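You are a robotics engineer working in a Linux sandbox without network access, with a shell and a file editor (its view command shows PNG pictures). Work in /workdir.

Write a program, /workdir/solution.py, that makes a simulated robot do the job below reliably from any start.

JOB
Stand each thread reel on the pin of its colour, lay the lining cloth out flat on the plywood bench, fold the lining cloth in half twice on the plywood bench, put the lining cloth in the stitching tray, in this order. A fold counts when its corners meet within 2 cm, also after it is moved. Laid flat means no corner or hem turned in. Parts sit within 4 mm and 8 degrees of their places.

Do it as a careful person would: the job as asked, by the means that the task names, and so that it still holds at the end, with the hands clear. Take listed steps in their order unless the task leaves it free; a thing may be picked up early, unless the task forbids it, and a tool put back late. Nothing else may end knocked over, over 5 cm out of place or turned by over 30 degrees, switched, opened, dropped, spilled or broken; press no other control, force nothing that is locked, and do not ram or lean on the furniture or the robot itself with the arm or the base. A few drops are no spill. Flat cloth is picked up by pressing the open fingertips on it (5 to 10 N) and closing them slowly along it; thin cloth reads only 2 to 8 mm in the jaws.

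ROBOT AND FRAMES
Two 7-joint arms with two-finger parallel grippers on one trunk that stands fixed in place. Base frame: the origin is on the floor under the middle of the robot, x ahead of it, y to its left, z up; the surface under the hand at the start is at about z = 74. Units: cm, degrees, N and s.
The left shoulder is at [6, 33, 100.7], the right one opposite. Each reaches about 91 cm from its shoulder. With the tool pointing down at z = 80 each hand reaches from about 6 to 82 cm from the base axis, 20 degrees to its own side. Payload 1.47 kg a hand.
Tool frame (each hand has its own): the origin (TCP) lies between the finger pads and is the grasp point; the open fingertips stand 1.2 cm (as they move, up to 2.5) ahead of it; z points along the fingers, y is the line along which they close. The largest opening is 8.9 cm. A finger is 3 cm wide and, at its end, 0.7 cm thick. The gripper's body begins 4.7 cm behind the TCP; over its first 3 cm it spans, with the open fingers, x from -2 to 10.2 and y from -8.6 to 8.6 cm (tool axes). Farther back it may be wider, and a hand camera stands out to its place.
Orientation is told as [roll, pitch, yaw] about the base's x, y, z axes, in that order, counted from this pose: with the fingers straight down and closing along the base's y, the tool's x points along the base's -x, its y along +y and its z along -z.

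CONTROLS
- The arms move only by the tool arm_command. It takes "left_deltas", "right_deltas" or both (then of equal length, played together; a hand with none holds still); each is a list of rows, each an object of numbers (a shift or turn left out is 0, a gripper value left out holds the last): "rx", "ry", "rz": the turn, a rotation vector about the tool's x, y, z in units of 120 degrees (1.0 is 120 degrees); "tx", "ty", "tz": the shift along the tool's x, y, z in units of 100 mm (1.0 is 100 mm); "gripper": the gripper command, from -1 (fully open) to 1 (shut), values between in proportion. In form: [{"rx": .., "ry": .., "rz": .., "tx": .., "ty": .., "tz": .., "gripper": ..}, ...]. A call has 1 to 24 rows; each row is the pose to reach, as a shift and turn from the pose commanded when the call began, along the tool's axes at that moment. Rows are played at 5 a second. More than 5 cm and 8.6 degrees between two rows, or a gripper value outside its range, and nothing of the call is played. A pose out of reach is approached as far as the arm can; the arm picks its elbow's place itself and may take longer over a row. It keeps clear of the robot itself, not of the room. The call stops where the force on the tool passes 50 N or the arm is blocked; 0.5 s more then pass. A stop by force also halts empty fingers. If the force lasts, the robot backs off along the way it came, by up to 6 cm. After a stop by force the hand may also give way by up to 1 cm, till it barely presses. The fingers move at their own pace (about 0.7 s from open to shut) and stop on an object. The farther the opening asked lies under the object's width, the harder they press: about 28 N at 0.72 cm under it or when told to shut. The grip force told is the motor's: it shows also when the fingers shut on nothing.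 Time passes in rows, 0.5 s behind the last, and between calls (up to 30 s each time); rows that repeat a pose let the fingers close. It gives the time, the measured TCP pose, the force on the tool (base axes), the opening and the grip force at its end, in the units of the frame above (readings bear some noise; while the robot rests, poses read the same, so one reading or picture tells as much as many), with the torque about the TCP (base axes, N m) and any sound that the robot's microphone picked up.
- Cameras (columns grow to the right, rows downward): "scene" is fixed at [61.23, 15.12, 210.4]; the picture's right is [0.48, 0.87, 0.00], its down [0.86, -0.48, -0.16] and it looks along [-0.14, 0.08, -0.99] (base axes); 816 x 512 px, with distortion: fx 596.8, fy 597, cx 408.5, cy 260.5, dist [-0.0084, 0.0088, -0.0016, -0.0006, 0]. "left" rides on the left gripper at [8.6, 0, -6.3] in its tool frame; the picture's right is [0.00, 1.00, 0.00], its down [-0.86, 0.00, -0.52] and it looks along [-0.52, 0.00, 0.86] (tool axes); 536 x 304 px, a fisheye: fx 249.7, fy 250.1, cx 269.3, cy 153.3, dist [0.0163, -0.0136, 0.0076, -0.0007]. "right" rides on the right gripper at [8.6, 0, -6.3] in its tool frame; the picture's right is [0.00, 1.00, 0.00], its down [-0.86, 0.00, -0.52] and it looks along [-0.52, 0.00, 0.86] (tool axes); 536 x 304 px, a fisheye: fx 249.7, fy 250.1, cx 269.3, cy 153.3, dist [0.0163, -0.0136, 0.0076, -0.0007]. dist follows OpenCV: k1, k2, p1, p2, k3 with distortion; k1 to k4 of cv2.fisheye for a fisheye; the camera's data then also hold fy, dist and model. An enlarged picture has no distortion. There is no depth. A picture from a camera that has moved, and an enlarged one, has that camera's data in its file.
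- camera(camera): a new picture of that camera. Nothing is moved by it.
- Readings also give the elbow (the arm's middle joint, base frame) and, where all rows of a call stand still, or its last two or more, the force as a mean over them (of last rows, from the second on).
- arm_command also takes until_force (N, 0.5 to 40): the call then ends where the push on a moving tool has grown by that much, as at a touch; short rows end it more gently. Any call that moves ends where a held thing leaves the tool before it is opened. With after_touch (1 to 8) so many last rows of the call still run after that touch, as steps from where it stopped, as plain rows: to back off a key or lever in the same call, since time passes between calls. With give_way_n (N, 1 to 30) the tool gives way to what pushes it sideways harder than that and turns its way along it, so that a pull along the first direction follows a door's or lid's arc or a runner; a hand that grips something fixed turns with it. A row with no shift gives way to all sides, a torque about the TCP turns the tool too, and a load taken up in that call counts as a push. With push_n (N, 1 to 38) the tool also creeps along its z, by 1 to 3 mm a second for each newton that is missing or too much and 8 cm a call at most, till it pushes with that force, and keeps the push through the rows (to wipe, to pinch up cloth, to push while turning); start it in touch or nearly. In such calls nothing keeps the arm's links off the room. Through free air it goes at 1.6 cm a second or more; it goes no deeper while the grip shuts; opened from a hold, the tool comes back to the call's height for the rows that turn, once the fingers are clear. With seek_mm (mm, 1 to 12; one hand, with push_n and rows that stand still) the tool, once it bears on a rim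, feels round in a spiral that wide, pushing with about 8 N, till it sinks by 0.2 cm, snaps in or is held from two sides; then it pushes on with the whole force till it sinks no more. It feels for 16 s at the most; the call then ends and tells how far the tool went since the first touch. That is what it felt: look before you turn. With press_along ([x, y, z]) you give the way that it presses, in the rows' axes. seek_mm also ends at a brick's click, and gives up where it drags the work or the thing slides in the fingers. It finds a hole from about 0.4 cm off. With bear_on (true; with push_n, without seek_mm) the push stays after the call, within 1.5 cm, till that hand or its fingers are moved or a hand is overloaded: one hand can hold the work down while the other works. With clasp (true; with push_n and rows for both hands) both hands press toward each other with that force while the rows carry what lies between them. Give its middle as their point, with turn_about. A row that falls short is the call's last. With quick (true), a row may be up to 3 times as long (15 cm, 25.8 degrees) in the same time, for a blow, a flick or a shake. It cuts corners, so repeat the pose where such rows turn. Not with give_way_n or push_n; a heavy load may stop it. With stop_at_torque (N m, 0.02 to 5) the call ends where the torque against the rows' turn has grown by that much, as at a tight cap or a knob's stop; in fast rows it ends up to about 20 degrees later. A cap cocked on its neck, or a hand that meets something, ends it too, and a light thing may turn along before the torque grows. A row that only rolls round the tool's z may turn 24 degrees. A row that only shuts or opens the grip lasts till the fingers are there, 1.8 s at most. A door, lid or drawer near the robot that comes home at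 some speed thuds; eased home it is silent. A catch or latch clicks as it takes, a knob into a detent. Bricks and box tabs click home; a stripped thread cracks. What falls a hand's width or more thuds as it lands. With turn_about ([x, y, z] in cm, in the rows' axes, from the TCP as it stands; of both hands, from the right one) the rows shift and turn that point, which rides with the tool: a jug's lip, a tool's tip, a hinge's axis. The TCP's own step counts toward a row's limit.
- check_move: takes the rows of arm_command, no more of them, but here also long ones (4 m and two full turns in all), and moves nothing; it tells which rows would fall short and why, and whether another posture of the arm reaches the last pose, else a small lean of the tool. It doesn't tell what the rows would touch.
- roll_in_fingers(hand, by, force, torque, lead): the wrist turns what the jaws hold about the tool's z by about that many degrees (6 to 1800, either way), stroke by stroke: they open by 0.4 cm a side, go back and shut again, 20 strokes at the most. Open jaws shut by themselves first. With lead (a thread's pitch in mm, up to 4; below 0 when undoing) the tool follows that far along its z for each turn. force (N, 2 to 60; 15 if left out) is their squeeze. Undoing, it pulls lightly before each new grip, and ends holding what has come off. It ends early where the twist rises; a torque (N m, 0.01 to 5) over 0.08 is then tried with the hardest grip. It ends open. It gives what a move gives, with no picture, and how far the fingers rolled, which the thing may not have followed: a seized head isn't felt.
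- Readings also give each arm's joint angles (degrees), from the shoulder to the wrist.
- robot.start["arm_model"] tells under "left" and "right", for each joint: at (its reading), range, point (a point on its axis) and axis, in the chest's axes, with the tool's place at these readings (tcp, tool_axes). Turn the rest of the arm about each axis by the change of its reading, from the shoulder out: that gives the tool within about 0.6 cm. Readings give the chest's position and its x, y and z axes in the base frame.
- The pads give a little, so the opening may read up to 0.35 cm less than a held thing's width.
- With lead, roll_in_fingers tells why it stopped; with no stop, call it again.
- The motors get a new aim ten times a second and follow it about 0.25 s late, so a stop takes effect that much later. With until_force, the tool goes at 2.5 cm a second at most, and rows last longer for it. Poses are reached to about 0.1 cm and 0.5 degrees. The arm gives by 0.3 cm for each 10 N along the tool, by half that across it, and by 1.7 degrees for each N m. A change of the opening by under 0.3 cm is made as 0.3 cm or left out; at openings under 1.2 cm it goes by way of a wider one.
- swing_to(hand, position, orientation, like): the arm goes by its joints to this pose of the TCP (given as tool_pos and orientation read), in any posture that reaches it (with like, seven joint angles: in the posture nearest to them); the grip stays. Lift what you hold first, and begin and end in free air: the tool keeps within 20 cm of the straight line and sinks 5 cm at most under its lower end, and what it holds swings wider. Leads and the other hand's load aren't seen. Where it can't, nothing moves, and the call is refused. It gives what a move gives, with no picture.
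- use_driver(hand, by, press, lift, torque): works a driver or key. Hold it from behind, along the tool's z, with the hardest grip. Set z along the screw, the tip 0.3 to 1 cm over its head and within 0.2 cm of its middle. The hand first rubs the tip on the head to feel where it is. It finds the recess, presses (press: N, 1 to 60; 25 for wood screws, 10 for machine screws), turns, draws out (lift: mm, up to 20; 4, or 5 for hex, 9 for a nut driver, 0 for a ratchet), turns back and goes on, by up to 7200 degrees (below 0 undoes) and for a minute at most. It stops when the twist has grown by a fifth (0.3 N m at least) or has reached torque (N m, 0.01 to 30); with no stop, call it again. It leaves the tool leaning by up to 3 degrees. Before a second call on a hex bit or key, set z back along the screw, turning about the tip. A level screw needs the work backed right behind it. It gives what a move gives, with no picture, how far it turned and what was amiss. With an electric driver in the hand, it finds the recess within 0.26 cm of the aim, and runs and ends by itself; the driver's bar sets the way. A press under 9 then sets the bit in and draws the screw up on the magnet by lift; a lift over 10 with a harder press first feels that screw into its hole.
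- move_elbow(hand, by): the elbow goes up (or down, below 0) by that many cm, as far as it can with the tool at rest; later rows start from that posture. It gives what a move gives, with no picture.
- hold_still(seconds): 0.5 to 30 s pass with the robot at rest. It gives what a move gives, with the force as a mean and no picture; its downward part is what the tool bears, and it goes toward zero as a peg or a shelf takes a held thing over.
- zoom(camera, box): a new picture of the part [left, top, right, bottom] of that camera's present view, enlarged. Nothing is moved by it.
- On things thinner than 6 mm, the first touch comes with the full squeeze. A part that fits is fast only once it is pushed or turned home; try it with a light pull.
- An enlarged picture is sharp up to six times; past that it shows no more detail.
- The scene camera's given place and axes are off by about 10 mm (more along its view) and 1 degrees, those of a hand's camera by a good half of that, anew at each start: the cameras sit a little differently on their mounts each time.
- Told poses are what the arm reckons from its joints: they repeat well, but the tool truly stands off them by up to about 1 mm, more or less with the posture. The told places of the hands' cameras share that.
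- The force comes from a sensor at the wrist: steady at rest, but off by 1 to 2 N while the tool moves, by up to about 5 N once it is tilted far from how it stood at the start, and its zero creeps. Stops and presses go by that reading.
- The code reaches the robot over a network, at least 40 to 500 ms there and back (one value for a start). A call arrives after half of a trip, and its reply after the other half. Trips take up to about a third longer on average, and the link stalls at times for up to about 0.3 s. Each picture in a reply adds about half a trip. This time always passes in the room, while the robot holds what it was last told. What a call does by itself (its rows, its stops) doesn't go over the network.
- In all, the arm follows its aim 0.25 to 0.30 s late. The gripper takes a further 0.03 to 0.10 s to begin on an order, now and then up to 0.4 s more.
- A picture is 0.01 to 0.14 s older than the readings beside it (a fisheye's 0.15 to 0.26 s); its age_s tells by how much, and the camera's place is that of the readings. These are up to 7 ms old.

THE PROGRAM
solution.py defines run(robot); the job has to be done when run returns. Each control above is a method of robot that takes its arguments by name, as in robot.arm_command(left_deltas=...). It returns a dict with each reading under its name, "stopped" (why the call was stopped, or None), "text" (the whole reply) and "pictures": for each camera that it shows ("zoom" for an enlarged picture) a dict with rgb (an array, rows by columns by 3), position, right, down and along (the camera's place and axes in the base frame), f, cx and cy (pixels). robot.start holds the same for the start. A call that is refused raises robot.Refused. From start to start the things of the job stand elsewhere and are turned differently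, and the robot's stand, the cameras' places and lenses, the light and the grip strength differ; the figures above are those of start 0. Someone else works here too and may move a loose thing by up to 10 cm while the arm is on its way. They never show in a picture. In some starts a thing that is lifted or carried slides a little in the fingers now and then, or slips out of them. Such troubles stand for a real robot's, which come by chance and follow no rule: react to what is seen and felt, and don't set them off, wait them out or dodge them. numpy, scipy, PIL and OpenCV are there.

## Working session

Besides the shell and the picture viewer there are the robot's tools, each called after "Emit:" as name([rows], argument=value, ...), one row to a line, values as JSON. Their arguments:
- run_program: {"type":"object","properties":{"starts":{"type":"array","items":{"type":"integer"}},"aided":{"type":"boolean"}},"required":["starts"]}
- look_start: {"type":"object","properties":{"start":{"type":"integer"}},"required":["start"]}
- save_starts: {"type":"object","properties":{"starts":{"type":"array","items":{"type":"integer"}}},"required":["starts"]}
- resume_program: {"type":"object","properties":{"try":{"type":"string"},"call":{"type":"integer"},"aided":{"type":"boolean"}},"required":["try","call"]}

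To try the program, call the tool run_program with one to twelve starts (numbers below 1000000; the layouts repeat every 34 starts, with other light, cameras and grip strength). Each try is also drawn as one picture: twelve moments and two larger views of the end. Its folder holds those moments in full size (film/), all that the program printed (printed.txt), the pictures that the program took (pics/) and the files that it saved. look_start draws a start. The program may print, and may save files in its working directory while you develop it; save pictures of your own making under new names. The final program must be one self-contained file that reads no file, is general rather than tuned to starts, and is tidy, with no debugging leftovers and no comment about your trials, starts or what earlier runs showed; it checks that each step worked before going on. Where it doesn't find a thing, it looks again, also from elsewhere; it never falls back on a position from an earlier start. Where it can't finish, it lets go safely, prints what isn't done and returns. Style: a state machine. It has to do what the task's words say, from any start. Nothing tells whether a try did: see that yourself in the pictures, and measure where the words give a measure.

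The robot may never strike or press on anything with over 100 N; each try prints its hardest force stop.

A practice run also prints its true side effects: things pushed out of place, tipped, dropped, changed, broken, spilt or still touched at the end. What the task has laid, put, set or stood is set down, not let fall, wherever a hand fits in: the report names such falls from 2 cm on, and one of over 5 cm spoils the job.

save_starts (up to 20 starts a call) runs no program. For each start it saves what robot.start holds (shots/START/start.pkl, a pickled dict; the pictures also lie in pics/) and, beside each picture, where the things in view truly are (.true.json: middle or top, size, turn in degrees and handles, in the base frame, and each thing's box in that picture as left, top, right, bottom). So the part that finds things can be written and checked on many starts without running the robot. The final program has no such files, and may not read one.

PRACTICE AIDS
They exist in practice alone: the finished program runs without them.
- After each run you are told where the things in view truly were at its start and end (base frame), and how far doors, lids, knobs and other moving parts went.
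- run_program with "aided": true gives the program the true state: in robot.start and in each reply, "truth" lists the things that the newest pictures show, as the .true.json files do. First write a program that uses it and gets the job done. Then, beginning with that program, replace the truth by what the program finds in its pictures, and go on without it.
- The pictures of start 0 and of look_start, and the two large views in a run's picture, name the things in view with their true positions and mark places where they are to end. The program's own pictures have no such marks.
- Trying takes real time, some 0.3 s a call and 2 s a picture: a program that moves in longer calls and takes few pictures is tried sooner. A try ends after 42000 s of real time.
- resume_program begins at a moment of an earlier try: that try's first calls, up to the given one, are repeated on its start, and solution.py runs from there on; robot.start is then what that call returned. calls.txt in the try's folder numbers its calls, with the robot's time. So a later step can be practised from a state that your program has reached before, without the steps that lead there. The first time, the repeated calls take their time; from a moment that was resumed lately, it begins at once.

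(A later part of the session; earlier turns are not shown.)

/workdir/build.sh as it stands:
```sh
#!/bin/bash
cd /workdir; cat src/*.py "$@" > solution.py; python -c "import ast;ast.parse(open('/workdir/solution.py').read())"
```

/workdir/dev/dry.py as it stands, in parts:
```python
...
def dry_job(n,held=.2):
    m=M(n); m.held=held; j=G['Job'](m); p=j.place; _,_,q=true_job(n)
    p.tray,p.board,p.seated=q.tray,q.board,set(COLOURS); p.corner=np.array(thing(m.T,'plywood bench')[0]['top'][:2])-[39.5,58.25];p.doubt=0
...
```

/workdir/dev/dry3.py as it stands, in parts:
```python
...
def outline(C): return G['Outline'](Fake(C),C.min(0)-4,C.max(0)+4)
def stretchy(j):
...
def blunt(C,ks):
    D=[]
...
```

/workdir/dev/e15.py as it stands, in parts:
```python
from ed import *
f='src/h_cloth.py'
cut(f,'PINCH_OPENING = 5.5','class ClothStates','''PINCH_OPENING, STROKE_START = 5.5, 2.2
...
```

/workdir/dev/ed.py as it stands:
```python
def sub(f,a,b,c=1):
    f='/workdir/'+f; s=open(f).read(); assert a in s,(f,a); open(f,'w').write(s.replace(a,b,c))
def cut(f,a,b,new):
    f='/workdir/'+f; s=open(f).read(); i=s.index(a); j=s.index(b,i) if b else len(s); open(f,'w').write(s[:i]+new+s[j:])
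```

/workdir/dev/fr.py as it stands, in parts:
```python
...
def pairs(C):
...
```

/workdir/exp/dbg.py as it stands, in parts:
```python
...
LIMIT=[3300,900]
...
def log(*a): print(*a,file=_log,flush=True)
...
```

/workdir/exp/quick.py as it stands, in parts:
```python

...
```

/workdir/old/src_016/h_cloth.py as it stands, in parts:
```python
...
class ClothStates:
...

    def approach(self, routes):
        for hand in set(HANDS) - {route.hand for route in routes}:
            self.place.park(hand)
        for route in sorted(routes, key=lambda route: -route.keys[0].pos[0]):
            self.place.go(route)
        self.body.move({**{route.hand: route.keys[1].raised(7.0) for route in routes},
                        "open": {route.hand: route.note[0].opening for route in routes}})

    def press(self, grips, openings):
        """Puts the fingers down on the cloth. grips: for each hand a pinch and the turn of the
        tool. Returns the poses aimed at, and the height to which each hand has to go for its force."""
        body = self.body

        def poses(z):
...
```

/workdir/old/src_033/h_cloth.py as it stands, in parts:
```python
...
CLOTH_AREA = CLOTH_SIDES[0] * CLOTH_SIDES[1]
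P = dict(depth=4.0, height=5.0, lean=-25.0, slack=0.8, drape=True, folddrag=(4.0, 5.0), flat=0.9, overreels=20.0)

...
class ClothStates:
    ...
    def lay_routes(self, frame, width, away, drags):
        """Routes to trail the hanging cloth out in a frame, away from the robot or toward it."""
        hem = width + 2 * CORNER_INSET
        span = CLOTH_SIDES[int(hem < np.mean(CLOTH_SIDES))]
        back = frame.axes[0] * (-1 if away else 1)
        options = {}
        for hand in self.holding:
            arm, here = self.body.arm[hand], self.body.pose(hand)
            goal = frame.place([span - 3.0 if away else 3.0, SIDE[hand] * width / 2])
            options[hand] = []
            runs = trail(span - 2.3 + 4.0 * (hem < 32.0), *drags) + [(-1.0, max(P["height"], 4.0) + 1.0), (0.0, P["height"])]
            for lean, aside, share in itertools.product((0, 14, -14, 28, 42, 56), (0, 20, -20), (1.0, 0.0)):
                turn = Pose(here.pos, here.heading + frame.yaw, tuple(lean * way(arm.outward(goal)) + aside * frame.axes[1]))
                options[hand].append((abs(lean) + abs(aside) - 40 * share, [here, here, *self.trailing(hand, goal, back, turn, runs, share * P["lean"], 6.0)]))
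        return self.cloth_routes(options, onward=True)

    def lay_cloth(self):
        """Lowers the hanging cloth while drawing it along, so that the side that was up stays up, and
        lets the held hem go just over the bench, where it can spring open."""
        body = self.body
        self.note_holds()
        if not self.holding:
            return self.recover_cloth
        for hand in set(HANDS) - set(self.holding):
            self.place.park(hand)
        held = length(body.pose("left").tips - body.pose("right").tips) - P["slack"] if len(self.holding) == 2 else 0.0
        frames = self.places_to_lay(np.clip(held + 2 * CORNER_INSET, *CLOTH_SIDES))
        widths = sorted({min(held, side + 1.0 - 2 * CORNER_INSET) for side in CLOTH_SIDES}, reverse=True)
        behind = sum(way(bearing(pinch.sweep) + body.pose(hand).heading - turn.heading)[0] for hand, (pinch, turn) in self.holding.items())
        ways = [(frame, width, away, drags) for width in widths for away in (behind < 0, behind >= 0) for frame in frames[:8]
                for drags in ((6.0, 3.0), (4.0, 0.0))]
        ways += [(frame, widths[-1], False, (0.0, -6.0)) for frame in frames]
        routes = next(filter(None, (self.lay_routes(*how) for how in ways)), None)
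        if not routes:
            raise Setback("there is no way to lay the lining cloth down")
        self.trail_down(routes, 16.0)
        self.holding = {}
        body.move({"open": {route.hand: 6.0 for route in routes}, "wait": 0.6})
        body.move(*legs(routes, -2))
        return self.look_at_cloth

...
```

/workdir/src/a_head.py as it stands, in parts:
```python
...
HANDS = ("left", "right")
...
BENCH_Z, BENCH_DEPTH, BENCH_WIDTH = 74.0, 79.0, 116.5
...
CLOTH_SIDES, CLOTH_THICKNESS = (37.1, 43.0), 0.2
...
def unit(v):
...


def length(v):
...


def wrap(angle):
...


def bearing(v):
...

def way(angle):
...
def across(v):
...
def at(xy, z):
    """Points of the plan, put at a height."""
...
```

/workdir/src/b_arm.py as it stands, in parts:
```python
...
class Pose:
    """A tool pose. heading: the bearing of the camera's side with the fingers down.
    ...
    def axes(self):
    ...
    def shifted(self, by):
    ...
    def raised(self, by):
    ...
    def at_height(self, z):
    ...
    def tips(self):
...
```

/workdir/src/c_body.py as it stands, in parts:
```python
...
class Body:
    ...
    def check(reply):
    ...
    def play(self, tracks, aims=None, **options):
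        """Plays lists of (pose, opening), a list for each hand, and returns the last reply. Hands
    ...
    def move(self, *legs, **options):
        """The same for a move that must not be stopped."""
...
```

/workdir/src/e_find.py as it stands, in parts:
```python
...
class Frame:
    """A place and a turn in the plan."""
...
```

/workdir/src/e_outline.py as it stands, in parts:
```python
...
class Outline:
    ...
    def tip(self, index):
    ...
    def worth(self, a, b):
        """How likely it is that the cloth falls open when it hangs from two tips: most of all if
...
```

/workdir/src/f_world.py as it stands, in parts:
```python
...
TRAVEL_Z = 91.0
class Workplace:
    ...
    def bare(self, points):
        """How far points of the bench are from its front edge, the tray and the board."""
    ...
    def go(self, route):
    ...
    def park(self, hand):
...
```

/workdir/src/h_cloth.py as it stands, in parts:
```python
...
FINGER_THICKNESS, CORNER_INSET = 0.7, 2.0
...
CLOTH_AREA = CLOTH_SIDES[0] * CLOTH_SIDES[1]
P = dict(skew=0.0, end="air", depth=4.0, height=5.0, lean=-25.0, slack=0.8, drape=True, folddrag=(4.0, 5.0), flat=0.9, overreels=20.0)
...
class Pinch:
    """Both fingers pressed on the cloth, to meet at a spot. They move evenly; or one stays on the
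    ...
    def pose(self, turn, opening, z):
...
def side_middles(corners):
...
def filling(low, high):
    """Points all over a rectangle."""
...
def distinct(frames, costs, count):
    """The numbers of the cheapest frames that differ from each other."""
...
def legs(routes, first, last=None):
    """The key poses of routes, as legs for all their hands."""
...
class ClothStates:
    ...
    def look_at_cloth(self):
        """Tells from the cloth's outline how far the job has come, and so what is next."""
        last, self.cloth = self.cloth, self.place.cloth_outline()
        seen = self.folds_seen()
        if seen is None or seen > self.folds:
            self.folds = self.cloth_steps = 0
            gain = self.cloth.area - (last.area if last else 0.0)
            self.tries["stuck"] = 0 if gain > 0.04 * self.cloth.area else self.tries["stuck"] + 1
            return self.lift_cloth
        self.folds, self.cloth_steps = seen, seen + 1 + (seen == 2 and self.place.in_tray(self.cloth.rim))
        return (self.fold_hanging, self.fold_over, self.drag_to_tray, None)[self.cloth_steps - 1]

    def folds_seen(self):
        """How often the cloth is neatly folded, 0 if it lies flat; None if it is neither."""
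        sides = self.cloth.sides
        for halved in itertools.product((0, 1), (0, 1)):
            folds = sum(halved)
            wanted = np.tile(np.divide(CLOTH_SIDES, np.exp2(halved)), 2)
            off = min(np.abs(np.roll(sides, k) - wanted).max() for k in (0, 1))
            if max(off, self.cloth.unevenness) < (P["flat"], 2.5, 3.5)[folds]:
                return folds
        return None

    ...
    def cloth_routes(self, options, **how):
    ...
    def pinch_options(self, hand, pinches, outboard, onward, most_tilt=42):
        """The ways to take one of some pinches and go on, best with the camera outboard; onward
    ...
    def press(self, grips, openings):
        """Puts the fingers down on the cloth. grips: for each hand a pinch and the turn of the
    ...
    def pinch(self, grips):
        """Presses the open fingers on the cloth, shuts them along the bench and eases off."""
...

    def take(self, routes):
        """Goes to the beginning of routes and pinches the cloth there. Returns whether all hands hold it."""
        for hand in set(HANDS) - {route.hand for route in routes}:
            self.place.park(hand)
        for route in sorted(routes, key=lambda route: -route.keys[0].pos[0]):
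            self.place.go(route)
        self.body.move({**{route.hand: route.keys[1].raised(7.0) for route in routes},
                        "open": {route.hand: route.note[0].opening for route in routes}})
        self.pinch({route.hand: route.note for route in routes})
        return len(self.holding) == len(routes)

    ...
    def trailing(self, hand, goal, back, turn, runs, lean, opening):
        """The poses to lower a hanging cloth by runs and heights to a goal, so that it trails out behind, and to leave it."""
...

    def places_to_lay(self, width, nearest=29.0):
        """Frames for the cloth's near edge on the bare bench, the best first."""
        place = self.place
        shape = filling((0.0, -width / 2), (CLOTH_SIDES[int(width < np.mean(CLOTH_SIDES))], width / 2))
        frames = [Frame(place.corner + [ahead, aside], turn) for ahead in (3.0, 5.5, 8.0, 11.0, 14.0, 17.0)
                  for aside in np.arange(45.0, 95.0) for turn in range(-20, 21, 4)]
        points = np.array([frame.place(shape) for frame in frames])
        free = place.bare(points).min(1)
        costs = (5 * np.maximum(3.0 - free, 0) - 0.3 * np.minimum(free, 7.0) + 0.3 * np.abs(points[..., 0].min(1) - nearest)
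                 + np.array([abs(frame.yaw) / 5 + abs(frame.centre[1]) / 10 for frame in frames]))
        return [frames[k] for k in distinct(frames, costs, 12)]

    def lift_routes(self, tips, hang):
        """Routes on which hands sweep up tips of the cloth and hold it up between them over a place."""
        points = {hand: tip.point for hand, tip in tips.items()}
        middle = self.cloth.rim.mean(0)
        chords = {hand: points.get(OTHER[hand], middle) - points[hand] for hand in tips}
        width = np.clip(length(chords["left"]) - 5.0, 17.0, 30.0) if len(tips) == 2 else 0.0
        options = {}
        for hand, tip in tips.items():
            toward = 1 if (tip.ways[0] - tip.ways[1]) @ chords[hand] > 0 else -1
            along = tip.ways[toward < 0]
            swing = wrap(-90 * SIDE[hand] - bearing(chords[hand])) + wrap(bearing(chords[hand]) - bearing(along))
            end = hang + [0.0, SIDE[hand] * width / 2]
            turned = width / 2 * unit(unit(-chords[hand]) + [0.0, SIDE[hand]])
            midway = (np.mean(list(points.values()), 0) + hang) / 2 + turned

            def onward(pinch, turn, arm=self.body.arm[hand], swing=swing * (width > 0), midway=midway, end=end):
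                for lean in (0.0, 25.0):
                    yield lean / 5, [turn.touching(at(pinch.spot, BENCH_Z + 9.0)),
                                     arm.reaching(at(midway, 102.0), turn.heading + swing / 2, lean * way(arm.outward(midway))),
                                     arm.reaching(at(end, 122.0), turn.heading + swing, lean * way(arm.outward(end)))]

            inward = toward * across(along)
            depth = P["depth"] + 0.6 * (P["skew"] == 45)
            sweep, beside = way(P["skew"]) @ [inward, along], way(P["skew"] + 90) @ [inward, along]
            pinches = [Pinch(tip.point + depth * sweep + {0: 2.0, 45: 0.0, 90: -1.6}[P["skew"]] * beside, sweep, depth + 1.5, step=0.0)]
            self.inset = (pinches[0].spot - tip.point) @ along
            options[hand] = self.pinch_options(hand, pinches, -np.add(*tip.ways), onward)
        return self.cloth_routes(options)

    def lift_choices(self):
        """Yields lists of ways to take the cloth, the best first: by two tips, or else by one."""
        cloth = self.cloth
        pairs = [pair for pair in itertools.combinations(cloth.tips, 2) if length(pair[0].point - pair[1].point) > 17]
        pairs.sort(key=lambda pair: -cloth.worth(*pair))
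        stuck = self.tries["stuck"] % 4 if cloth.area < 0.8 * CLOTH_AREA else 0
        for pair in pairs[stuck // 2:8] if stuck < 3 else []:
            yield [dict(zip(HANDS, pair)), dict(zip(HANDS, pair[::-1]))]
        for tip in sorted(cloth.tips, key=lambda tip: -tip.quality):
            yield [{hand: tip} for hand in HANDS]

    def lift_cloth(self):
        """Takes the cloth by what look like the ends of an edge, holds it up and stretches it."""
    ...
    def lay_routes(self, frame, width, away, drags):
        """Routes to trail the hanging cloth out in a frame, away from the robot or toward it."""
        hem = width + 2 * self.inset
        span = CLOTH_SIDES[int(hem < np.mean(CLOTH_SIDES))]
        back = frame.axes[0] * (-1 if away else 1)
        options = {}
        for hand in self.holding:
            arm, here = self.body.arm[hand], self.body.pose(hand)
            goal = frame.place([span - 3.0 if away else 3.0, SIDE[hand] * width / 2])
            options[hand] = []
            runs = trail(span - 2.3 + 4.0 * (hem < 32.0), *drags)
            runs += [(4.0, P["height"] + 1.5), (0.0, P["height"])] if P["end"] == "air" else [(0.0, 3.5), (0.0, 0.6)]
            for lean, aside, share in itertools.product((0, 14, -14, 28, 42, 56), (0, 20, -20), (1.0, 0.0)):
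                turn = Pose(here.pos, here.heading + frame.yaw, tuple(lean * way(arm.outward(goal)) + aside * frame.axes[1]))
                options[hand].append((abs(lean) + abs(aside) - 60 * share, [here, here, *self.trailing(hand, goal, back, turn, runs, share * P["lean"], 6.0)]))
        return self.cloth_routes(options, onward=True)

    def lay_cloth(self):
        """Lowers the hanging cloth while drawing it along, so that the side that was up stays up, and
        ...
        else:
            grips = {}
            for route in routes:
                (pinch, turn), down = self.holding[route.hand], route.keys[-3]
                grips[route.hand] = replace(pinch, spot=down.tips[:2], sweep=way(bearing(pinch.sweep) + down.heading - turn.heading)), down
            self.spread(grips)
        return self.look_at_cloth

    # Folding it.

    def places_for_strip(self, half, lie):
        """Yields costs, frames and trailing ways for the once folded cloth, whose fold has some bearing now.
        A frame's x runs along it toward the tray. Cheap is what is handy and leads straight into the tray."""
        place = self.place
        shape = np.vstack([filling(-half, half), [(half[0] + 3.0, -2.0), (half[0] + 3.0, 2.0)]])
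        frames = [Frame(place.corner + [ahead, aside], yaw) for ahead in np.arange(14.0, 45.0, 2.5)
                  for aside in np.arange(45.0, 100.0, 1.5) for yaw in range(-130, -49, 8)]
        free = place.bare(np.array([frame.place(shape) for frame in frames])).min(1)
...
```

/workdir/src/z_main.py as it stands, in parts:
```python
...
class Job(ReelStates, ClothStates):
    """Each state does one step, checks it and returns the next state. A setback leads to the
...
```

View /workdir/tmp/a.png

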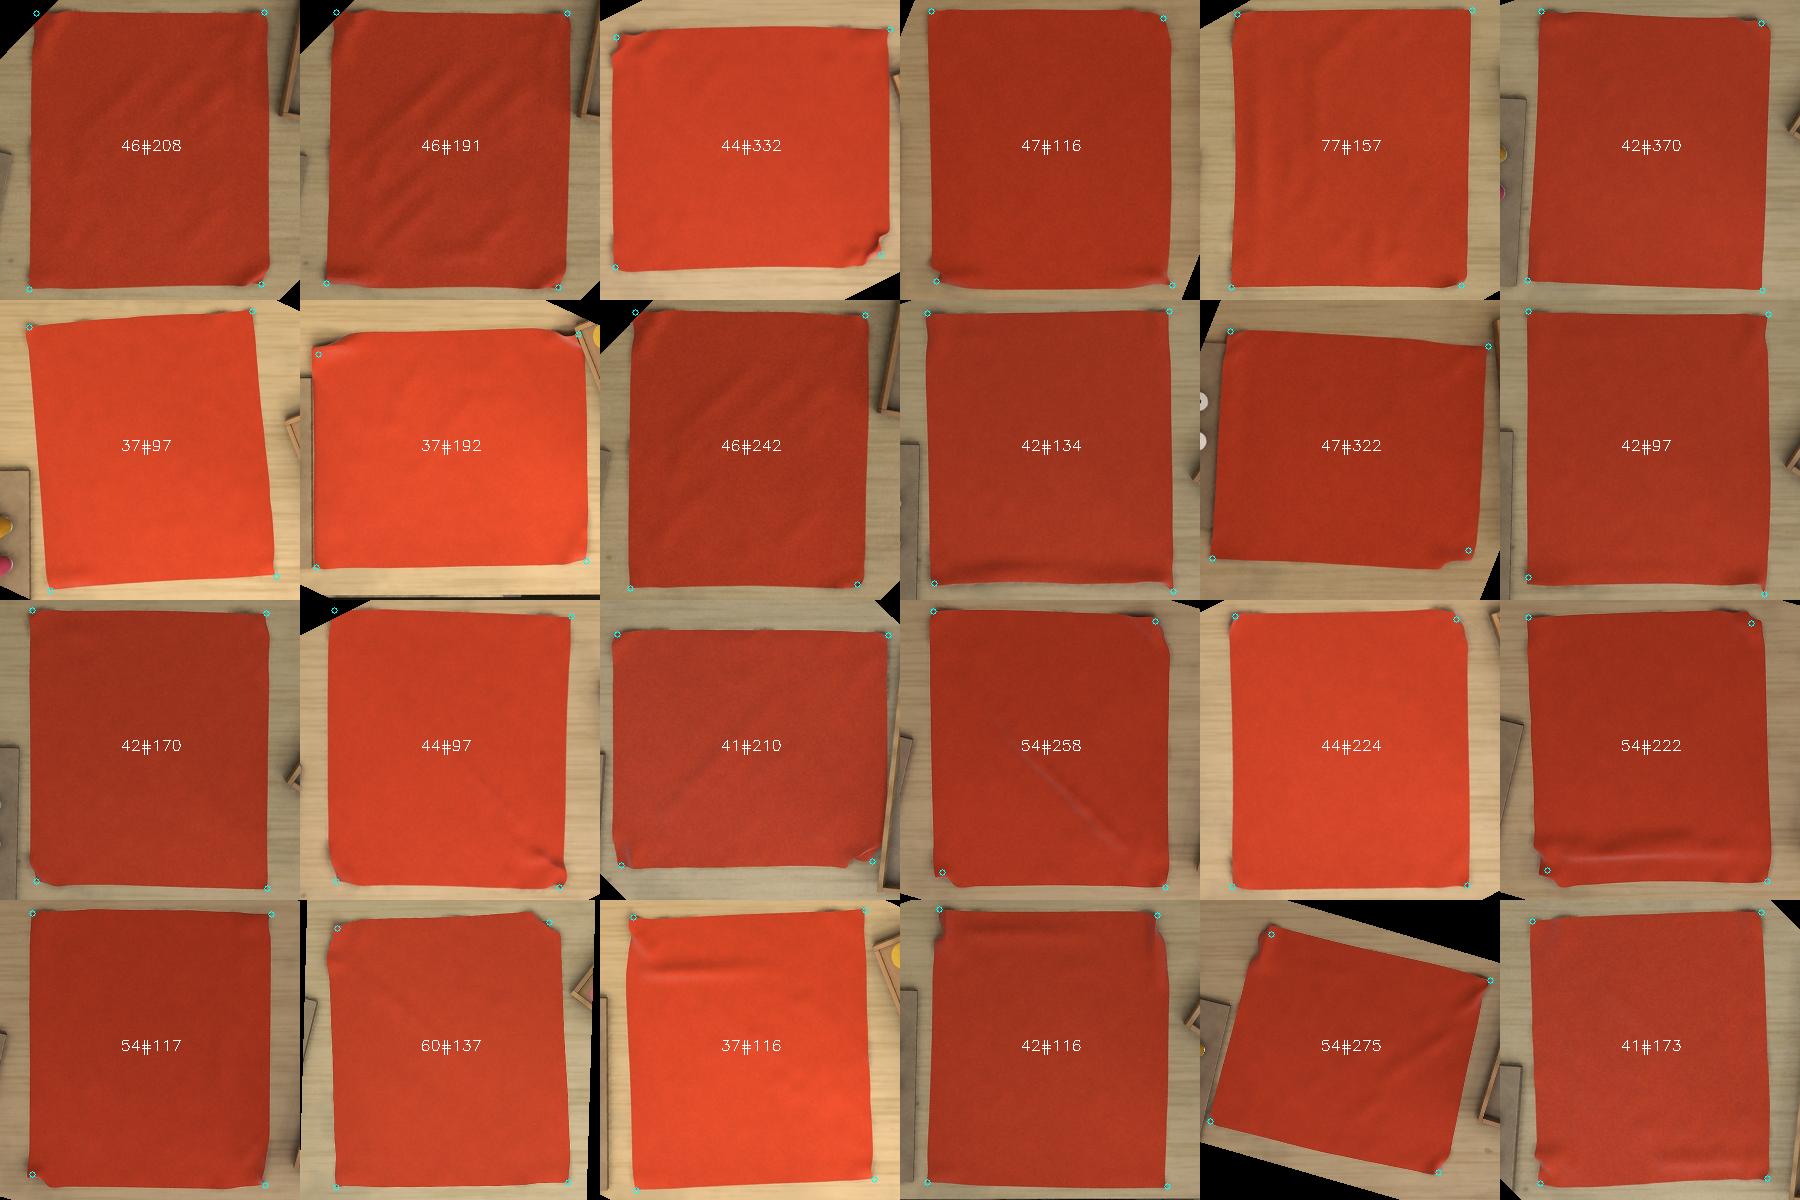

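```bash
cd /workdir; cat src/f_world.py | sed -n 1,245p; sed -n 1,60p dev/why.py
```

```text
# ---------------------------------------------------------------- the workplace

HAND_CAMERA, HAND_CAMERA_AIM = np.array([8.6, 0.0, -6.3]), unit([-0.42, 0.0, 0.91])
TRAVEL_Z = 91.0


class Workplace:
    """What is known of the bench and the things on it, and the ways to look at them."""

    def __init__(self, body):
        self.body = body
        pictures = body.robot.start["pictures"]
        self.cameras = {name: Camera(name, pictures[name]) for name in ("scene", *HANDS)}
        self.first_views = [self.view(name, pictures[name]) for name in self.cameras]
        self.corner = find_bench(self.first_views)
        self.doubt = 2.0
        self.tray = self.board = None
        self.standing, self.seated, self.heap = {}, set(), []
        self.parkings = {}

    @property
    def bounds(self):
        return self.corner, self.corner + [BENCH_DEPTH, BENCH_WIDTH]

    def pin(self, colour):
        return self.tray.place(PINS[COLOURS.index(colour)])

    def seat(self, colour):
        """Where the top of a reel is on its pin."""
        return at(self.pin(colour), SEATED_TOP_Z)

    def reel_tops(self, but=None):
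        tops = {**self.standing, **{colour: self.seat(colour) for colour in self.seated}}
        return [top for colour, top in tops.items() if colour != but]

    def ground(self, xy):
        """The height of what a reel stands on at a place."""
        if (np.abs(self.tray.local(xy)) < TRAY_HALF).all():
            return DISC_Z if self.tray.local(xy)[1] > PIN_ROW - 3.4 else TRAY_FLOOR_Z
        on_board = self.board and (np.abs(self.board.local(xy)) < BOARD_HALF).all()
        return BENCH_Z + BOARD_THICKNESS if on_board else BENCH_Z

    def furniture(self):
        """The walls along the bench's left and far edges, the shelf on struts over its far right
        corner, the robot's own stand and all that is behind it."""
        (_, right), (far, left) = self.bounds
        return [block((50.0, left + 50.3), (200.0, 50.0), rounding=self.doubt),
                block((far + 50.0, 0.0), (50.0, 200.0), rounding=self.doubt),
                block((far, right), (28.5, 35.0), 130.0, 113.5, rounding=self.doubt),
                *[block((far, right + aside), (out, 1.0), 130.0, low, rounding=self.doubt)
                  for aside in (3.2, 31.7) for out, low in ((8.0, 103.0), (15.0, 107.0), (22.0, 110.5))],
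                block((4.0, 0.0), (11.5, 48.0), BENCH_Z + 1.0),
                block((-5.0, 0.0), rounding=3.0),
                block((-67.0, 0.0), (50.0, 200.0))]

    def blocks(self, but=None):
        """All that the hands must keep off, but for one reel."""
        blocks = self.furniture() + self.heap
        blocks += [block(top, top=top[2], rounding=REEL_RADIUS) for top in self.reel_tops(but)]
        blocks += [block(pin, top=PIN_TOP_Z, rounding=0.3) for pin in self.tray.place(PINS)] + self.board_blocks()
        x, y = np.subtract(TRAY_HALF, 0.5)
        for middle, half in (((x, 0), (0, y)), ((-x, 0), (0, y)), ((0, -y), (x, 0)), ((0, y), (x, 0))):
            blocks.append(block(self.tray.place(middle), half, TRAY_RIM_Z, yaw=self.tray.yaw, rounding=0.5))
        return blocks + [block(self.pin("white"), (x, 3.4), DISC_Z, yaw=self.tray.yaw)]

    def board_blocks(self):
        board = self.board
        return [block(board.centre, BOARD_HALF, BENCH_Z + BOARD_THICKNESS, yaw=board.yaw)] if board else []

    def bare(self, points):
        """How far points of the bench are from its front edge, the tray and the board."""
        blocks = [block(self.tray.centre, TRAY_HALF, yaw=self.tray.yaw, rounding=0.5), *self.board_blocks()]
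        return np.minimum(gaps(at(points, BENCH_Z / 2), blocks), points[..., 0] - self.corner[0])

    def in_tray(self, points):
        return (np.abs(self.tray.local(points) - TRAY_BAY) < np.add(TRAY_BAY_HALF, 0.5)).all()

    def overall(self, height=86.0):
        """The furniture, and a layer over the whole bench that covers whatever may be on it."""
        return self.furniture() + [block(np.mean(self.bounds, 0), (BENCH_DEPTH / 2, BENCH_WIDTH / 2), height)]

    def go(self, route):
        self.body.travel(route, self.overall())

    def view(self, name, picture):
        body = self.body
        arms = [body.arm[h].balls(body.joints(h)[None], body.opening(h)) for h in HANDS]
        return View(self.cameras[name], picture, [ball for middles, radii in arms for ball in zip(middles[0], radii)])

    def look(self, name):
        return self.view(name, self.body.call("camera", camera=name)["pictures"][name])

    def look_closer(self, points):
        """An enlarged picture of the scene that covers some points."""
        whole = self.first_views[0]
        pixels = whole.pixels(points, anywhere=True).reshape(-1, 2)
        low = np.clip(pixels.min(0), 0, whole.size - 60)
        box = [int(v) for v in (*low, *np.clip(pixels.max(0), low + 60, whole.size))]
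        return self.view("scene", self.body.call("zoom", camera="scene", box=box)["pictures"]["zoom"])

    def nearer_hand(self, point):
        return min(HANDS, key=lambda hand: length(point[:2] - self.body.arm[hand].shoulder[:2]))

    def look_at(self, hand, target, turn=0.0, tilt=25.0, distance=28.0):
        """Points a hand's camera at a target, as nearly from the asked side as the arm can."""
        outward = self.body.arm[hand].outward(target)
        options = []
        for t, lean, far in itertools.product(range(-100, 101, 20), (0, 12, 25, 40, 55), (0, 5, 12)):
            pose = Pose.tilted(target, outward + t, lean)
            pose = pose.shifted(-pose.axes @ (HAND_CAMERA + (distance + far) * HAND_CAMERA_AIM))
            behind = max(0.0, self.corner[0] - pose.pos[0])
            options.append((abs(t - turn) + abs(lean - tilt) + 4 * far + 10 * behind, [pose]))
        self.go(self.body.best_route(hand, options, MAX_OPENING, self.overall()))
        return self.look(hand)

    def parking(self, hand):
        """A place on a hand's own side, out of the other's way and the scene camera's view."""
        if (hand, self.doubt) not in self.parkings:
            arm, options = self.body.arm[hand], []
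            for facing, reach, z in itertools.product(range(-20, 61, 10), (25, 30, 36), (95, 101)):
                pos = at(arm.shoulder[:2] + reach * way(SIDE[hand] * facing), z)
                options.append((2 * abs(reach - 30) - z / 3 - facing, [Pose.tilted(pos, SIDE[hand] * (facing - 15))]))
            lane = Grid(self.corner + [2.0, 20.0], self.corner + [50.0, 97.0], 1.5).points(BENCH_Z)

            def price(route):
                middles, radii = arm.balls(route.postures, PINCH_OPENING)
                view = View(self.cameras["scene"], self.first_views[0].picture, zip(middles[0], radii))
                return route.price + 3 * view.hidden(lane).sum()

            routes = self.body.routes(hand, options, MAX_OPENING, self.overall())
            self.parkings[hand, self.doubt] = min(routes, key=lambda route: (route.room < 0, price(route)))
        return self.parkings[hand, self.doubt]

    def park(self, hand):
        route = self.parking(hand)
        if length(self.body.pose(hand).pos - route.keys[0].pos) > 1.0:
            self.go(route)

    def loose_tops(self, view, reach=200.0):
        """The reel tops over the bench in a view but for those at the pins, which a pin on a pale disc may feign."""
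        low, high = np.clip(view.position[:2] + [[-reach], [reach]], *self.bounds)
        pins = self.tray.place(PINS)
        return [(top, colour) for top, colour in find_reel_tops(view, low - 1.0, high + 1.0)
                if length(pins - view.slid(top, DISC_Z)[:2]).min() > DISC_RADIUS
                and length(pins - view.slid(top, SEATED_TOP_Z)[:2]).min() > REEL_RADIUS]

    def calibrate(self, views):
        """Adjusts the cameras and the places of tray and reels till all their lines of sight meet."""
        tops = [(view, top, colour) for view in views for top, colour in self.loose_tops(view)]
        named = [(top, colour) for view, top, colour in tops if colour and length(top - view.position) < 70.0]
        reels = {colour: np.median([top for top, c in named if c == colour], 0) for _, colour in named}
        sightings = []
        for view in views:
            tray = find_tray(view, self.tray.centre - 30.0, self.tray.centre + 30.0)
            seen = {COLOURS.index(colour): disc for colour, disc in (find_discs(view, tray) if tray else {}).items()}
            for k, guess in enumerate(reels.values(), len(PINS)):
                near = min((top for v, top, _ in tops if v is view), key=lambda t: length(t - guess), default=guess + 9)
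                if length(near - guess) < (4.5 if view.camera.name == "scene" else 3.0):
                    seen[k] = near
            if seen:
                sightings.append((view, list(seen), view.pixels(list(seen.values()), anywhere=True)))
        doubts = np.concatenate([camera.doubt for camera in self.cameras.values()])

        def misses(unknowns, heights, height_doubt, tolerance):
            errors, tray, places = np.split(unknowns, [len(doubts), len(doubts) + 3])
            for camera, error in zip(self.cameras.values(), errors.reshape(3, -1)):
                camera.error = error
            self.tray, self.standing = Frame(tray[:2], tray[2]), dict(zip(reels, places.reshape(-1, 3)))
            marks = np.vstack([at(self.tray.place(PINS), DISC_Z), places.reshape(-1, 3)])
            off = np.vstack([view.pixels(marks[seen], anywhere=True) - pixels for view, seen, pixels in sightings]) / 0.5
            off /= np.sqrt(1 + length(off) / tolerance + (length(off) / (3 * tolerance)) ** 2)[:, None]
            return np.concatenate([errors / doubts, (places[2::3] - heights) / height_doubt, off.ravel()])

        unknowns = np.concatenate([0 * doubts, self.tray.centre, [self.tray.yaw], *reels.values()])
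        for height_doubt, tolerance in ((0.5, 20.0), (0.03, 3.0)):
            heights = np.array([self.ground(self.standing.get(c, reels[c])) + REEL_HEIGHT for c in reels])
            unknowns = least_squares(misses, unknowns, args=(heights, height_doubt, tolerance), max_nfev=10).x
            misses(unknowns, heights, height_doubt, tolerance)
            self.board = find_board([v for v in views if v.camera.name != "right"], *self.bounds, self.tray)
        self.corner, self.doubt = find_bench(self.first_views + views[-1:]), 0.0

    def fit_tray(self, middles):
        """Moves the tray so that its pins are under the middles of their colours."""
        if middles:
            own = np.array([PINS[COLOURS.index(colour)] for colour in middles])
            seen = np.array(list(middles.values()))[:, :2]
            yaw = bearing((own[:, 0] - own[:, 0].mean()) @ seen) if len(middles) > 2 else self.tray.yaw
            self.tray = Frame(seen.mean(0) - Frame(np.zeros(2), yaw).place(own.mean(0)), yaw)

    def note_tray(self, view):
        """Brings the tray's place up to date. Returns the free discs and the seated tops that show."""
        def marks(tray):
            tops = find_seated(view, tray)
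            discs = {c: middle for c, middle in find_discs(view, tray).items() if c not in self.seated | set(tops)}
            return len(discs) + len(tops), tray, discs, tops

        found = marks(self.tray)
        if found[0] < 3:
            middle = self.pin("white")
            rough = find_tray(view, middle - 28.0, middle + 28.0, self.seated, self.tray.yaw + np.arange(-60, 61, 2))
            found = max(found, marks(rough or self.tray), key=lambda option: option[0])
        _, self.tray, discs, tops = found
        self.fit_tray({**discs, **tops})
        return discs, tops

    def note_reels(self, view):
        """Brings the places of the standing reels in a hand's view up to date. Returns their colours."""
        seen = set()
        for top, colour in self.loose_tops(view, 26.0):
            z = self.ground(top) + REEL_HEIGHT
            if gaps(at(top, BENCH_Z), self.heap) > 2.0 or top[2] < z + 0.7:
                top = view.slid(top, z)
            lost = set(COLOURS) - self.seated - set(self.standing)
            known = [c for c, old in self.standing.items() if length((top - old)[:2]) < 2.4]
            if known and colour not in lost:
                colour = known[0]
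            elif len(lost) == 1 and not colour:
                colour, = lost
            if colour and colour not in self.seated | seen:
                self.standing = {c: old for c, old in self.standing.items() if c not in known} | {colour: top}
                seen.add(colour)
        return seen

    def note_heap(self, view):
        """Covers the cloth with blocks that grow higher toward its middle."""
        grid = Grid(*self.bounds, 0.5)
        inside = ndimage.distance_transform_edt(largest_patch(cloth_share(view.tones_at(grid.points(76.0))) > 0.5))
        cells = np.argwhere(inside[::7, ::7] > 1) * 7
        self.heap = [block(grid.place(cell), top=min(83.0, 77.5 + 0.6 * inside[tuple(cell)]), rounding=2.0)
                     for cell in cells]

    def cloth_outline(self):
        for hand in HANDS:
            self.park(hand)
        grid = Grid(self.bounds[0] - 4.0, self.bounds[1], 0.5)
        points = grid.points(BENCH_Z)
        scene = self.look("scene")
        self.note_tray(scene)
        points = points[largest_patch(cloth_share(scene.tones_at(points)) > 0.5)]
        if not len(points):
            raise Setback("the lining cloth is not to be seen")
        view = self.look_closer(points[::5, None] + at(4.0 * spokes(8), 0.0))
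        return Outline(view, points.min(0) - 4.0, points.max(0) + 4.0, self.ground(points.mean(0)) + CLOTH_THICKNESS)
from dry3 import *
def explain(j):
    """makes cloth_routes tell why it fails"""
    body=j.body; cr=j.cloth_routes
    def routes(options,**how):
        R=cr(options,**how); s=[]
        if not all(options.values()): print('    no grip',[h for h,o in options.items() if not o]); return R
        counts=G['leg_counts'](itertools.chain(*options.values())); ends=np.cumsum([0,*counts]); ok={}
        for h,o in options.items():
            arm=body.arm[h]; first,reached=arm.solve([x[1][0] for x in o]*3,np.repeat(G['SWIVELS'],len(o))); oo=list(itertools.compress(o*3,reached))
            if how.get('onward'): oo=o; first=np.tile(body.joints(h),(len(o),1)); reached=np.ones(len(o),bool)
            post,_=arm.follow(first[reached],[G['between'](x[1],counts) for x in oo])
            pos=np.array([[p.pos for p in [x[1][0]]+G['between'](x[1],counts)] for x in oo])
            tcp=arm.tool(*arm.links(post.reshape(-1,7)))[0].reshape(pos.shape)
            good=(length(tcp-pos)<.3); rng=arm.in_range(post); room=body.room(h,post,5.5,j.place.blocks())
            def far(m): return np.where(m.all(1),ends[-1]+1,np.argmin(m,1))
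            f=np.minimum(np.minimum(far(good),far(rng)),far(room>0)); b=f.argmax(); ok[h]=post[f>ends[-1]]
            if f[b]>ends[-1]: s.append(f'{h} ok {len(ok[h])}')
            else: i=f[b]; s.append(f'{h} fails leg {np.searchsorted(ends,i)} at {pos[b,i].round()} reach {good[b,i]:d} range {rng[b,i]:d} {post[b,i].round()} room {room[b,i]:.1f}')
        if not R and all(len(v) for v in ok.values()) and len(ok)==2:
            A=[G['apart'](body.arm['left'].balls(a,5.5),body.arm['right'].balls(b,5.5)) for a in ok['left'][:25] for b in ok['right'][:25]]
            a=max(A,key=min); s.append(f'apart {a.min():.1f} leg {np.searchsorted(ends,a.argmin())}')
        print('   ',*s,'FOUND' if R else '',sep=' | '); return R
    j.cloth_routes=routes
```

```bash
cd /workdir/dev; cp ../old/src_033/h_cloth.py ../src/h_cloth.py; cat > /tmp/e.py <<'E'
from ed import *
f='src/h_cloth.py'
sub(f,'P = dict(depth=4.0, height=5.0, lean=-25.0, slack=0.8,','P = dict(edge=1.0, flip=False, near=1.5, depth=4.0, height=2.5, lean=0.0, slack=0.8,')
sub(f,'''        seen = self.folds_seen()
''','''        if self.overhangs():
            return self.draw_back
        seen = self.folds_seen()
''')
sub(f,'''    def folds_seen(self):
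''','''    def overhangs(self):
        """Whether the cloth lies spread, with a hem at the bench's front edge."""
        at_edge = (self.cloth.rim[:, 0] < self.place.corner[0] + 1.5).sum() * self.cloth.STEP
        self.tries["draws"] = self.tries["draws"] + 1 if at_edge > 8.0 and self.cloth.area > 0.7 * CLOTH_AREA else 0
        return 0 < self.tries["draws"] < 3

    def folds_seen(self):
''')
cut(f,'    def places_to_lay','    def lift_routes','''    def places_to_lay(self, width, aheads=(3.0, 5.5, 8.0, 11.0, 14.0), yaws=range(-20, 21, 4)):
        """Frames for the cloth's near edge, some way ahead of the bench's, between tray and board; the best first."""
        place = self.place
        shape = filling((0.0, -width / 2), (CLOTH_SIDES[int(width < np.mean(CLOTH_SIDES))], width / 2))
        frames = [Frame(place.corner + [ahead, aside], yaw) for ahead in aheads for aside in np.arange(45.0, 95.0) for yaw in yaws]
        points = np.array([frame.place(shape) for frame in frames])
        free = place.bare(points + [max(0.0, 3.0 - min(aheads)), 0.0] if 0 else np.maximum(points, place.corner + [7.0 * (min(aheads) < 3.0), 0.0])).min(1)
        costs = (5 * np.maximum(3.0 - free, 0) - 0.3 * np.minimum(free, 7.0) + 0.3 * np.abs(points[..., 0].min(1) - 29.0)
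                 + np.array([abs(frame.yaw) / 5 + abs(frame.centre[1]) / 10 for frame in frames]))
        return [frames[k] for k in distinct(frames, costs, 12)]

''')
sub(f,'points + [max(0.0, 3.0 - min(aheads)), 0.0] if 0 else ','')
sub(f,'''        pairs.sort(key=lambda pair: -cloth.worth(*pair))
''','''        pairs.sort(key=lambda pair: -cloth.worth(*pair) * (P["near"] if max(tip.point[0] for tip in pair) < cloth.rim[:, 0].mean() else 1.0))
''')
sub(f,'''[(-1.0, max(P["height"], 4.0) + 1.0), (0.0, P["height"])]''','''[(4.0, P["height"] + 1.5), (0.0, P["height"])]''')
cut(f,'            for lean, aside, share in','        return self.cloth_routes(options, onward=True)','''            for lean, aside in itertools.product((0, 14, -14, 28, -28, 42, -42, 56), (0, 20, -20)):
                turn = Pose(here.pos, here.heading + frame.yaw, tuple(lean * way(arm.outward(goal)) + aside * frame.axes[1]))
                options[hand].append((abs(lean) + abs(aside), [here, here, *self.trailing(hand, goal, back, turn, runs, 0.0, 6.0)]))
''')
sub(f,'''        ways = [(frame, width, away, drags) for width in widths for away in (behind < 0, behind >= 0) for frame in frames[:8]
                for drags in ((6.0, 3.0), (4.0, 0.0))]
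''','''        ways = [(frame, widths[0], False, (6.0, 3.0)) for more in (0.0, 1.0, 2.0) if held > 29.0 and (behind >= 0 or P["flip"])
                for frame in self.places_to_lay(np.clip(held + 2 * CORNER_INSET, *CLOTH_SIDES), [P["edge"] + more - 3.0], (-4, 0, 4))[:2]]
        ways += [(frame, width, away, drags) for width in widths for away in (behind < 0, behind >= 0) for frame in frames[:8]
                 for drags in ((6.0, 3.0), (4.0, 0.0))]
''')
sub(f,'''    # Folding it.
''','''    def draw_back(self):
        """Presses on the far corners and slides the cloth back onto the bench: a hem that has hung free trails out flat."""
        corners, sides = self.cloth.corners, self.cloth.sides
        k = int(np.argmax(side_middles(corners)[:, 0]))
        along = unit(corners[k - 3] - corners[k])
        outward = -across(along)
        span = CLOTH_SIDES[int(sides[k] < np.mean(CLOTH_SIDES))]
        slide = (self.place.corner[0] + 4.0 - (corners[[k, k - 3]] - span * outward)[:, 0].min()) * unit(outward + way(0.0))

        def onward(pinch, turn):
            end = pinch.pose(turn, 0.0, BENCH_Z).shifted(slide)
            yield 0.0, [end, end.at_height(TRAVEL_Z)]

        options = {}
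        for hand, corner, inward in zip(HANDS, corners[[k - 3, k]], (-along, along)):
            spot = corner + 4.5 * inward - 3.0 * outward
            options[hand] = self.pinch_options(hand, [Pinch(spot, sweep, 0.0, 7.0) for sweep in (along, outward)], outward, onward)
        routes = self.cloth_routes(options)
        if not routes:
            return self.lift_cloth
        self.approach(routes)
        aims, heights = self.press({route.hand: route.note for route in routes}, dict.fromkeys(HANDS, 0.0))
        shares = np.linspace(0.0, 1.0, round(2 + length(slide) / 1.2))
        self.body.check(self.body.play({hand: [(aim.shifted(at(share * slide, heights[hand] - BENCH_Z)), 0.0) for share in (*shares, 1.0)]
                                        for hand, aim in aims.items()}, aims))
        self.body.move(*legs(routes, -1))
        return self.look_at_cloth

    # Folding it.
''')
cut(f,'    def take(self, routes):','        self.pinch({route.hand: route.note for route in routes})\n        return len','''    def approach(self, routes):
        """Goes to the beginning of routes and on down toward the cloth."""
        for hand in set(HANDS) - {route.hand for route in routes}:
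            self.place.park(hand)
        for route in sorted(routes, key=lambda route: -route.keys[0].pos[0]):
            self.place.go(route)
        self.body.move({**{route.hand: route.keys[1].raised(7.0) for route in routes},
                        "open": {route.hand: route.note[0].opening for route in routes}})

    def take(self, routes):
        """Pinches the cloth at the beginning of routes. Returns whether all hands hold it."""
        self.approach(routes)
''')
E
PYTHONPATH=. python /tmp/e.py; cd ..; ./build.sh exp/dbg.py; cd dev; cat > dry8.py <<'E'
from why import *
def rect(c,yaw,w,d): return G['Frame'](np.array(c),yaw).place([(0,-w/2),(d,-w/2),(d,w/2),(0,w/2)])
for n in map(int,sys.argv[1:]):
    m,j,p,C=dry_job(n,.3); C=C[:,:2]; stretchy(j)
    seen=[]; td=j.trail_down; j.trail_down=lambda r,s:(seen.append(r),td(r,s))
    ap=j.approach; taken=[]; j.approach=lambda r:(taken.append(r),ap(r))[1]
    def tr(): r=seen[-1]; return f'n{len(r)} dir{bearing(r[0].keys[-3].tips-r[0].keys[-7].tips):.0f} x{[round(x.keys[-3].tips[0]-p.corner[0],1) for x in r]} l{[np.round(x.keys[-3].lean).astype(int).tolist() for x in r]}'
    G['P'].update(edge=float(os.environ.get('EDGE',0))); out=[n,p.corner[0].round()]
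    f=j.places_to_lay(37.1,[-3.],(-4,0,4))[0]; out.append(f'lane {f.centre.round()}/{f.yaw} free {p.bare(f.place(G["filling"]((11,-18.5),(43,18.5)))).min():.1f}')
    try:
        j.cloth=outline(blunt(C,(2,3))); park(p); j.lift_cloth(); j.lay_cloth(); out.append(tr())
        j.cloth=outline(rect(f.place([3.,0]),f.yaw,37.1,39)); park(p); out.append(j.draw_back().__name__[:4]); out.append([round(length(x.keys[1].lean)) for x in taken[-1]])
    except G['Setback'] as e: out.append(repr(e)); j.holding={}
    print(*out,sep=' | ',flush=True)
E
(timeout 560 python dry8.py 0 1 2 3 4 5 6 7 8 9 10 11 12 13 14 15 16 > /tmp/d1 2>&1 & timeout 560 python dry8.py 17 18 19 20 21 22 23 24 25 26 27 28 29 30 31 32 33 > /tmp/d2 2>&1; wait); cut -c1-250 /tmp/d1 /tmp/d2
```

```text
0 | 20.0 | lane [17. 40.]/4 free 0.2 | n2 dir180 x[np.float64(11.0), np.float64(11.0)] l[[0, 20], [0, 0]] | lift | [7, 0]
1 | 20.0 | lane [17. 14.]/0 free 3.3 | n2 dir180 x[np.float64(0.0), np.float64(0.0)] l[[0, 0], [-41, 10]] | look | [0, 0]
2 | 25.0 | lane [22.  6.]/4 free 0.9 | n2 dir-176 x[np.float64(1.0), np.float64(-1.1)] l[[0, 0], [-24, 15]] | look | [7, 0]
3 | 20.0 | lane [17. 14.]/0 free 2.2 | n2 dir180 x[np.float64(0.0), np.float64(0.0)] l[[0, 0], [-41, 10]] | look | [0, 0]
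4 | 25.0 | lane [22. 19.]/0 free 2.0 | n2 dir180 x[np.float64(0.0), np.float64(0.0)] l[[0, 0], [-28, -2]] | look | [16, 0]
5 | 20.0 | lane [17. 13.]/0 free 3.1 | n2 dir180 x[np.float64(0.0), np.float64(0.0)] l[[0, 0], [-27, 8]] | look | [16, 0]
6 | 20.0 | lane [17. 11.]/0 free 6.7 | n2 dir180 x[np.float64(0.0), np.float64(0.0)] l[[0, 0], [-25, 12]] | look | [0, 0]
7 | 20.0 | lane [17.  5.]/0 free 2.7 | n2 dir180 x[np.float64(0.0), np.float64(0.0)] l[[0, 0], [-31, 28]] | look | [0, 0]
8 | 25.0 | lane [22. 10.]/0 free 1.9 | n2 dir180 x[np.float64(0.0), np.float64(0.0)] l[[0, 0], [-26, 10]] | look | [0, 0]
9 | 25.0 | lane [22.  5.]/0 free 5.0 | n2 dir180 x[np.float64(0.0), np.float64(0.0)] l[[0, 0], [-23, 15]] | look | [0, 0]
10 | 20.0 | lane [17. 12.]/0 free 5.1 | n2 dir180 x[np.float64(0.0), np.float64(0.0)] l[[0, 0], [-39, 15]] | look | [0, 0]
11 | 20.0 | lane [17. 14.]/4 free 2.4 | n2 dir-176 x[np.float64(1.0), np.float64(-1.1)] l[[0, 0], [-41, 10]] | look | [0, 0]
12 | 25.0 | lane [22. 11.]/0 free 2.0 | n2 dir180 x[np.float64(0.0), np.float64(0.0)] l[[0, 0], [-26, 10]] | look | [0, 0]
13 | 25.0 | lane [22. 15.]/0 free 5.2 | n2 dir180 x[np.float64(0.0), np.float64(0.0)] l[[0, 0], [-28, 4]] | look | [7, 0]
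14 | 25.0 | lane [22. 19.]/0 free 1.2 | n2 dir180 x[np.float64(0.0), np.float64(0.0)] l[[0, 0], [-28, -2]] | look | [16, 0]
15 | 20.0 | lane [17.  4.]/0 free 3.9 | n2 dir180 x[np.float64(0.0), np.float64(0.0)] l[[-15, -4], [-30, 29]] | look | [0, 0]
16 | 25.0 | lane [22. 11.]/0 free 1.4 | n2 dir-180 x[np.float64(0.0), np.float64(0.0)] l[[0, 0], [-27, 9]] | look | [0, 0]
17 | 25.0 | lane [22. 10.]/0 free 2.7 | n2 dir180 x[np.float64(0.0), np.float64(0.0)] l[[0, 0], [-26, 10]] | look | [0, 0]
18 | 25.0 | lane [22.  7.]/4 free 0.9 | n2 dir-176 x[np.float64(1.0), np.float64(-1.1)] l[[0, 0], [-24, 15]] | look | [7, 0]
19 | 25.0 | lane [22. 18.]/0 free 4.7 | n2 dir180 x[np.float64(0.0), np.float64(0.0)] l[[0, 0], [-28, -1]] | look | [7, 0]
20 | 25.0 | lane [22.  9.]/0 free 3.0 | n2 dir180 x[np.float64(0.0), np.float64(0.0)] l[[0, 0], [-13, 6]] | look | [0, 0]
21 | 25.0 | lane [22. 17.]/4 free 2.7 | n2 dir-176 x[np.float64(1.0), np.float64(-1.1)] l[[0, 0], [-28, 0]] | look | [16, 0]
22 | 25.0 | lane [22.  5.]/0 free 4.2 | n2 dir180 x[np.float64(0.0), np.float64(0.0)] l[[0, 0], [-23, 15]] | look | [0, 0]
23 | 20.0 | lane [17.  3.]/4 free 1.0 | n2 dir-176 x[np.float64(1.0), np.float64(-1.1)] l[[-17, -3], [-11, 30]] | look | [0, 0]
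24 | 25.0 | lane [22.  8.]/0 free 3.6 | n2 dir180 x[np.float64(0.0), np.float64(0.0)] l[[0, 0], [-25, 12]] | look | [0, 0]
25 | 20.0 | lane [17.  3.]/0 free 7.0 | n2 dir180 x[np.float64(0.0), np.float64(0.0)] l[[8, -8], [-19, 20]] | look | [0, 0]
26 | 25.0 | lane [22. 18.]/0 free 1.5 | n2 dir180 x[np.float64(0.0), np.float64(0.0)] l[[0, 0], [-28, -1]] | look | [7, 0]
27 | 25.0 | lane [22. 10.]/0 free 2.6 | n2 dir180 x[np.float64(0.0), np.float64(0.0)] l[[0, 0], [-26, 10]] | look | [0, 0]
28 | 20.0 | lane [17. 16.]/0 free 3.2 | n2 dir180 x[np.float64(0.0), np.float64(0.0)] l[[0, 0], [-42, 4]] | look | [0, 0]
29 | 20.0 | lane [17. 11.]/0 free -0.2 | n2 dir180 x[np.float64(0.0), np.float64(0.0)] l[[0, 0], [-38, 18]] | look | [0, 0]
30 | 20.0 | lane [17. 18.]/4 free 2.4 | n2 dir-176 x[np.float64(1.0), np.float64(-1.1)] l[[0, 0], [-42, -2]] | look | [7, 0]
31 | 25.0 | lane [22.  3.]/0 free 4.1 | n2 dir180 x[np.float64(0.0), np.float64(0.0)] l[[0, 0], [-22, 17]] | look | [0, 0]
32 | 25.0 | lane [22. 27.]/4 free 1.4 | n2 dir-176 x[np.float64(1.0), np.float64(-1.1)] l[[0, 0], [-25, -13]] | look | [42, 0]
33 | 25.0 | lane [22. 18.]/0 free 5.3 | n2 dir180 x[np.float64(0.0), np.float64(0.0)] l[[0, 0], [-28, -1]] | look | [7, 0]
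```

```bash
cd /workdir; cat > exp/x10.py <<'E'

LIMIT[:]=[2600,3000]
_rng=np.random.default_rng()
_c=lambda *a:a[_rng.integers(len(a))]
_lays=[0]
def draw():
    c=_c
    P.update(depth=c(3.5,4.,4.5),height=c(1.,2.5),edge=c(-.5,1.),slack=c(.3,1.2),flip=c(False,False,True),flat=.9 if _lays[0]<6 else 1.4)
    log('PARAM',P)
draw()
_look=Job.look_at_cloth
def _look2(self):
    n=_look(self)
    if n is None: log('DONE')
    if n==self.fold_hanging and _lays[0]<4: n=self.lift_cloth
    if n==self.draw_back: _lays[0]+=1
    else: draw()
    return n
_look2.__name__='look_at_cloth'
Job.look_at_cloth=_look2
_td=Job.trail_down
def _td2(self,routes,speed):
    _td(self,routes,speed)
    if not self.folds:
        log('  SWEEPS',*[round(wrap(bearing(p.sweep)+self.body.pose(h).heading-t.heading)) for h,(p,t) in self.holding.items()])
Job.trail_down=_td2
MOST_SECONDS=9000
E
./build.sh exp/dbg.py exp/quick.py exp/x10.py; python -c "import solution"; cat dev/seq.py
```

```text
import sys,re,glob
for d in sorted(glob.glob(f'/workdir/runs/{sys.argv[1]}_start*'),key=lambda d:int(d.split('start')[-1])):
    o=[];on=0
    for l in open(d+'/log.txt'):
        if l.startswith('STATE begin_cloth') or l.startswith('MOMENT'): on=1
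        if not on: continue
        if l.startswith('STATE'):
            n=l.split()[1]
            if n not in('look_at_cloth','begin_cloth'): o.append({'relay_cloth':'R','lift_cloth':'Li','lay_cloth':'La','fold_hanging':'F1','fold_over':'F2','drag_to_tray':'D'}.get(n,n))
        elif l.startswith('  LOOK'):
            m=re.search(r'#(\d+) area (\d+) .*uneven (\S+) folds (\S+)',l); o.append(f'[#{m[1]} {m[2]} u{m[3]}'+('' if m[4]=='None' else ' f'+m[4])+']')
        elif l.startswith(('SETBACK','CRASH')): o.append('!'+l.strip()[8:40])
    print(d.split('start')[-1],' '.join(o).replace('R Li La','L').replace('Li La','L'))
```

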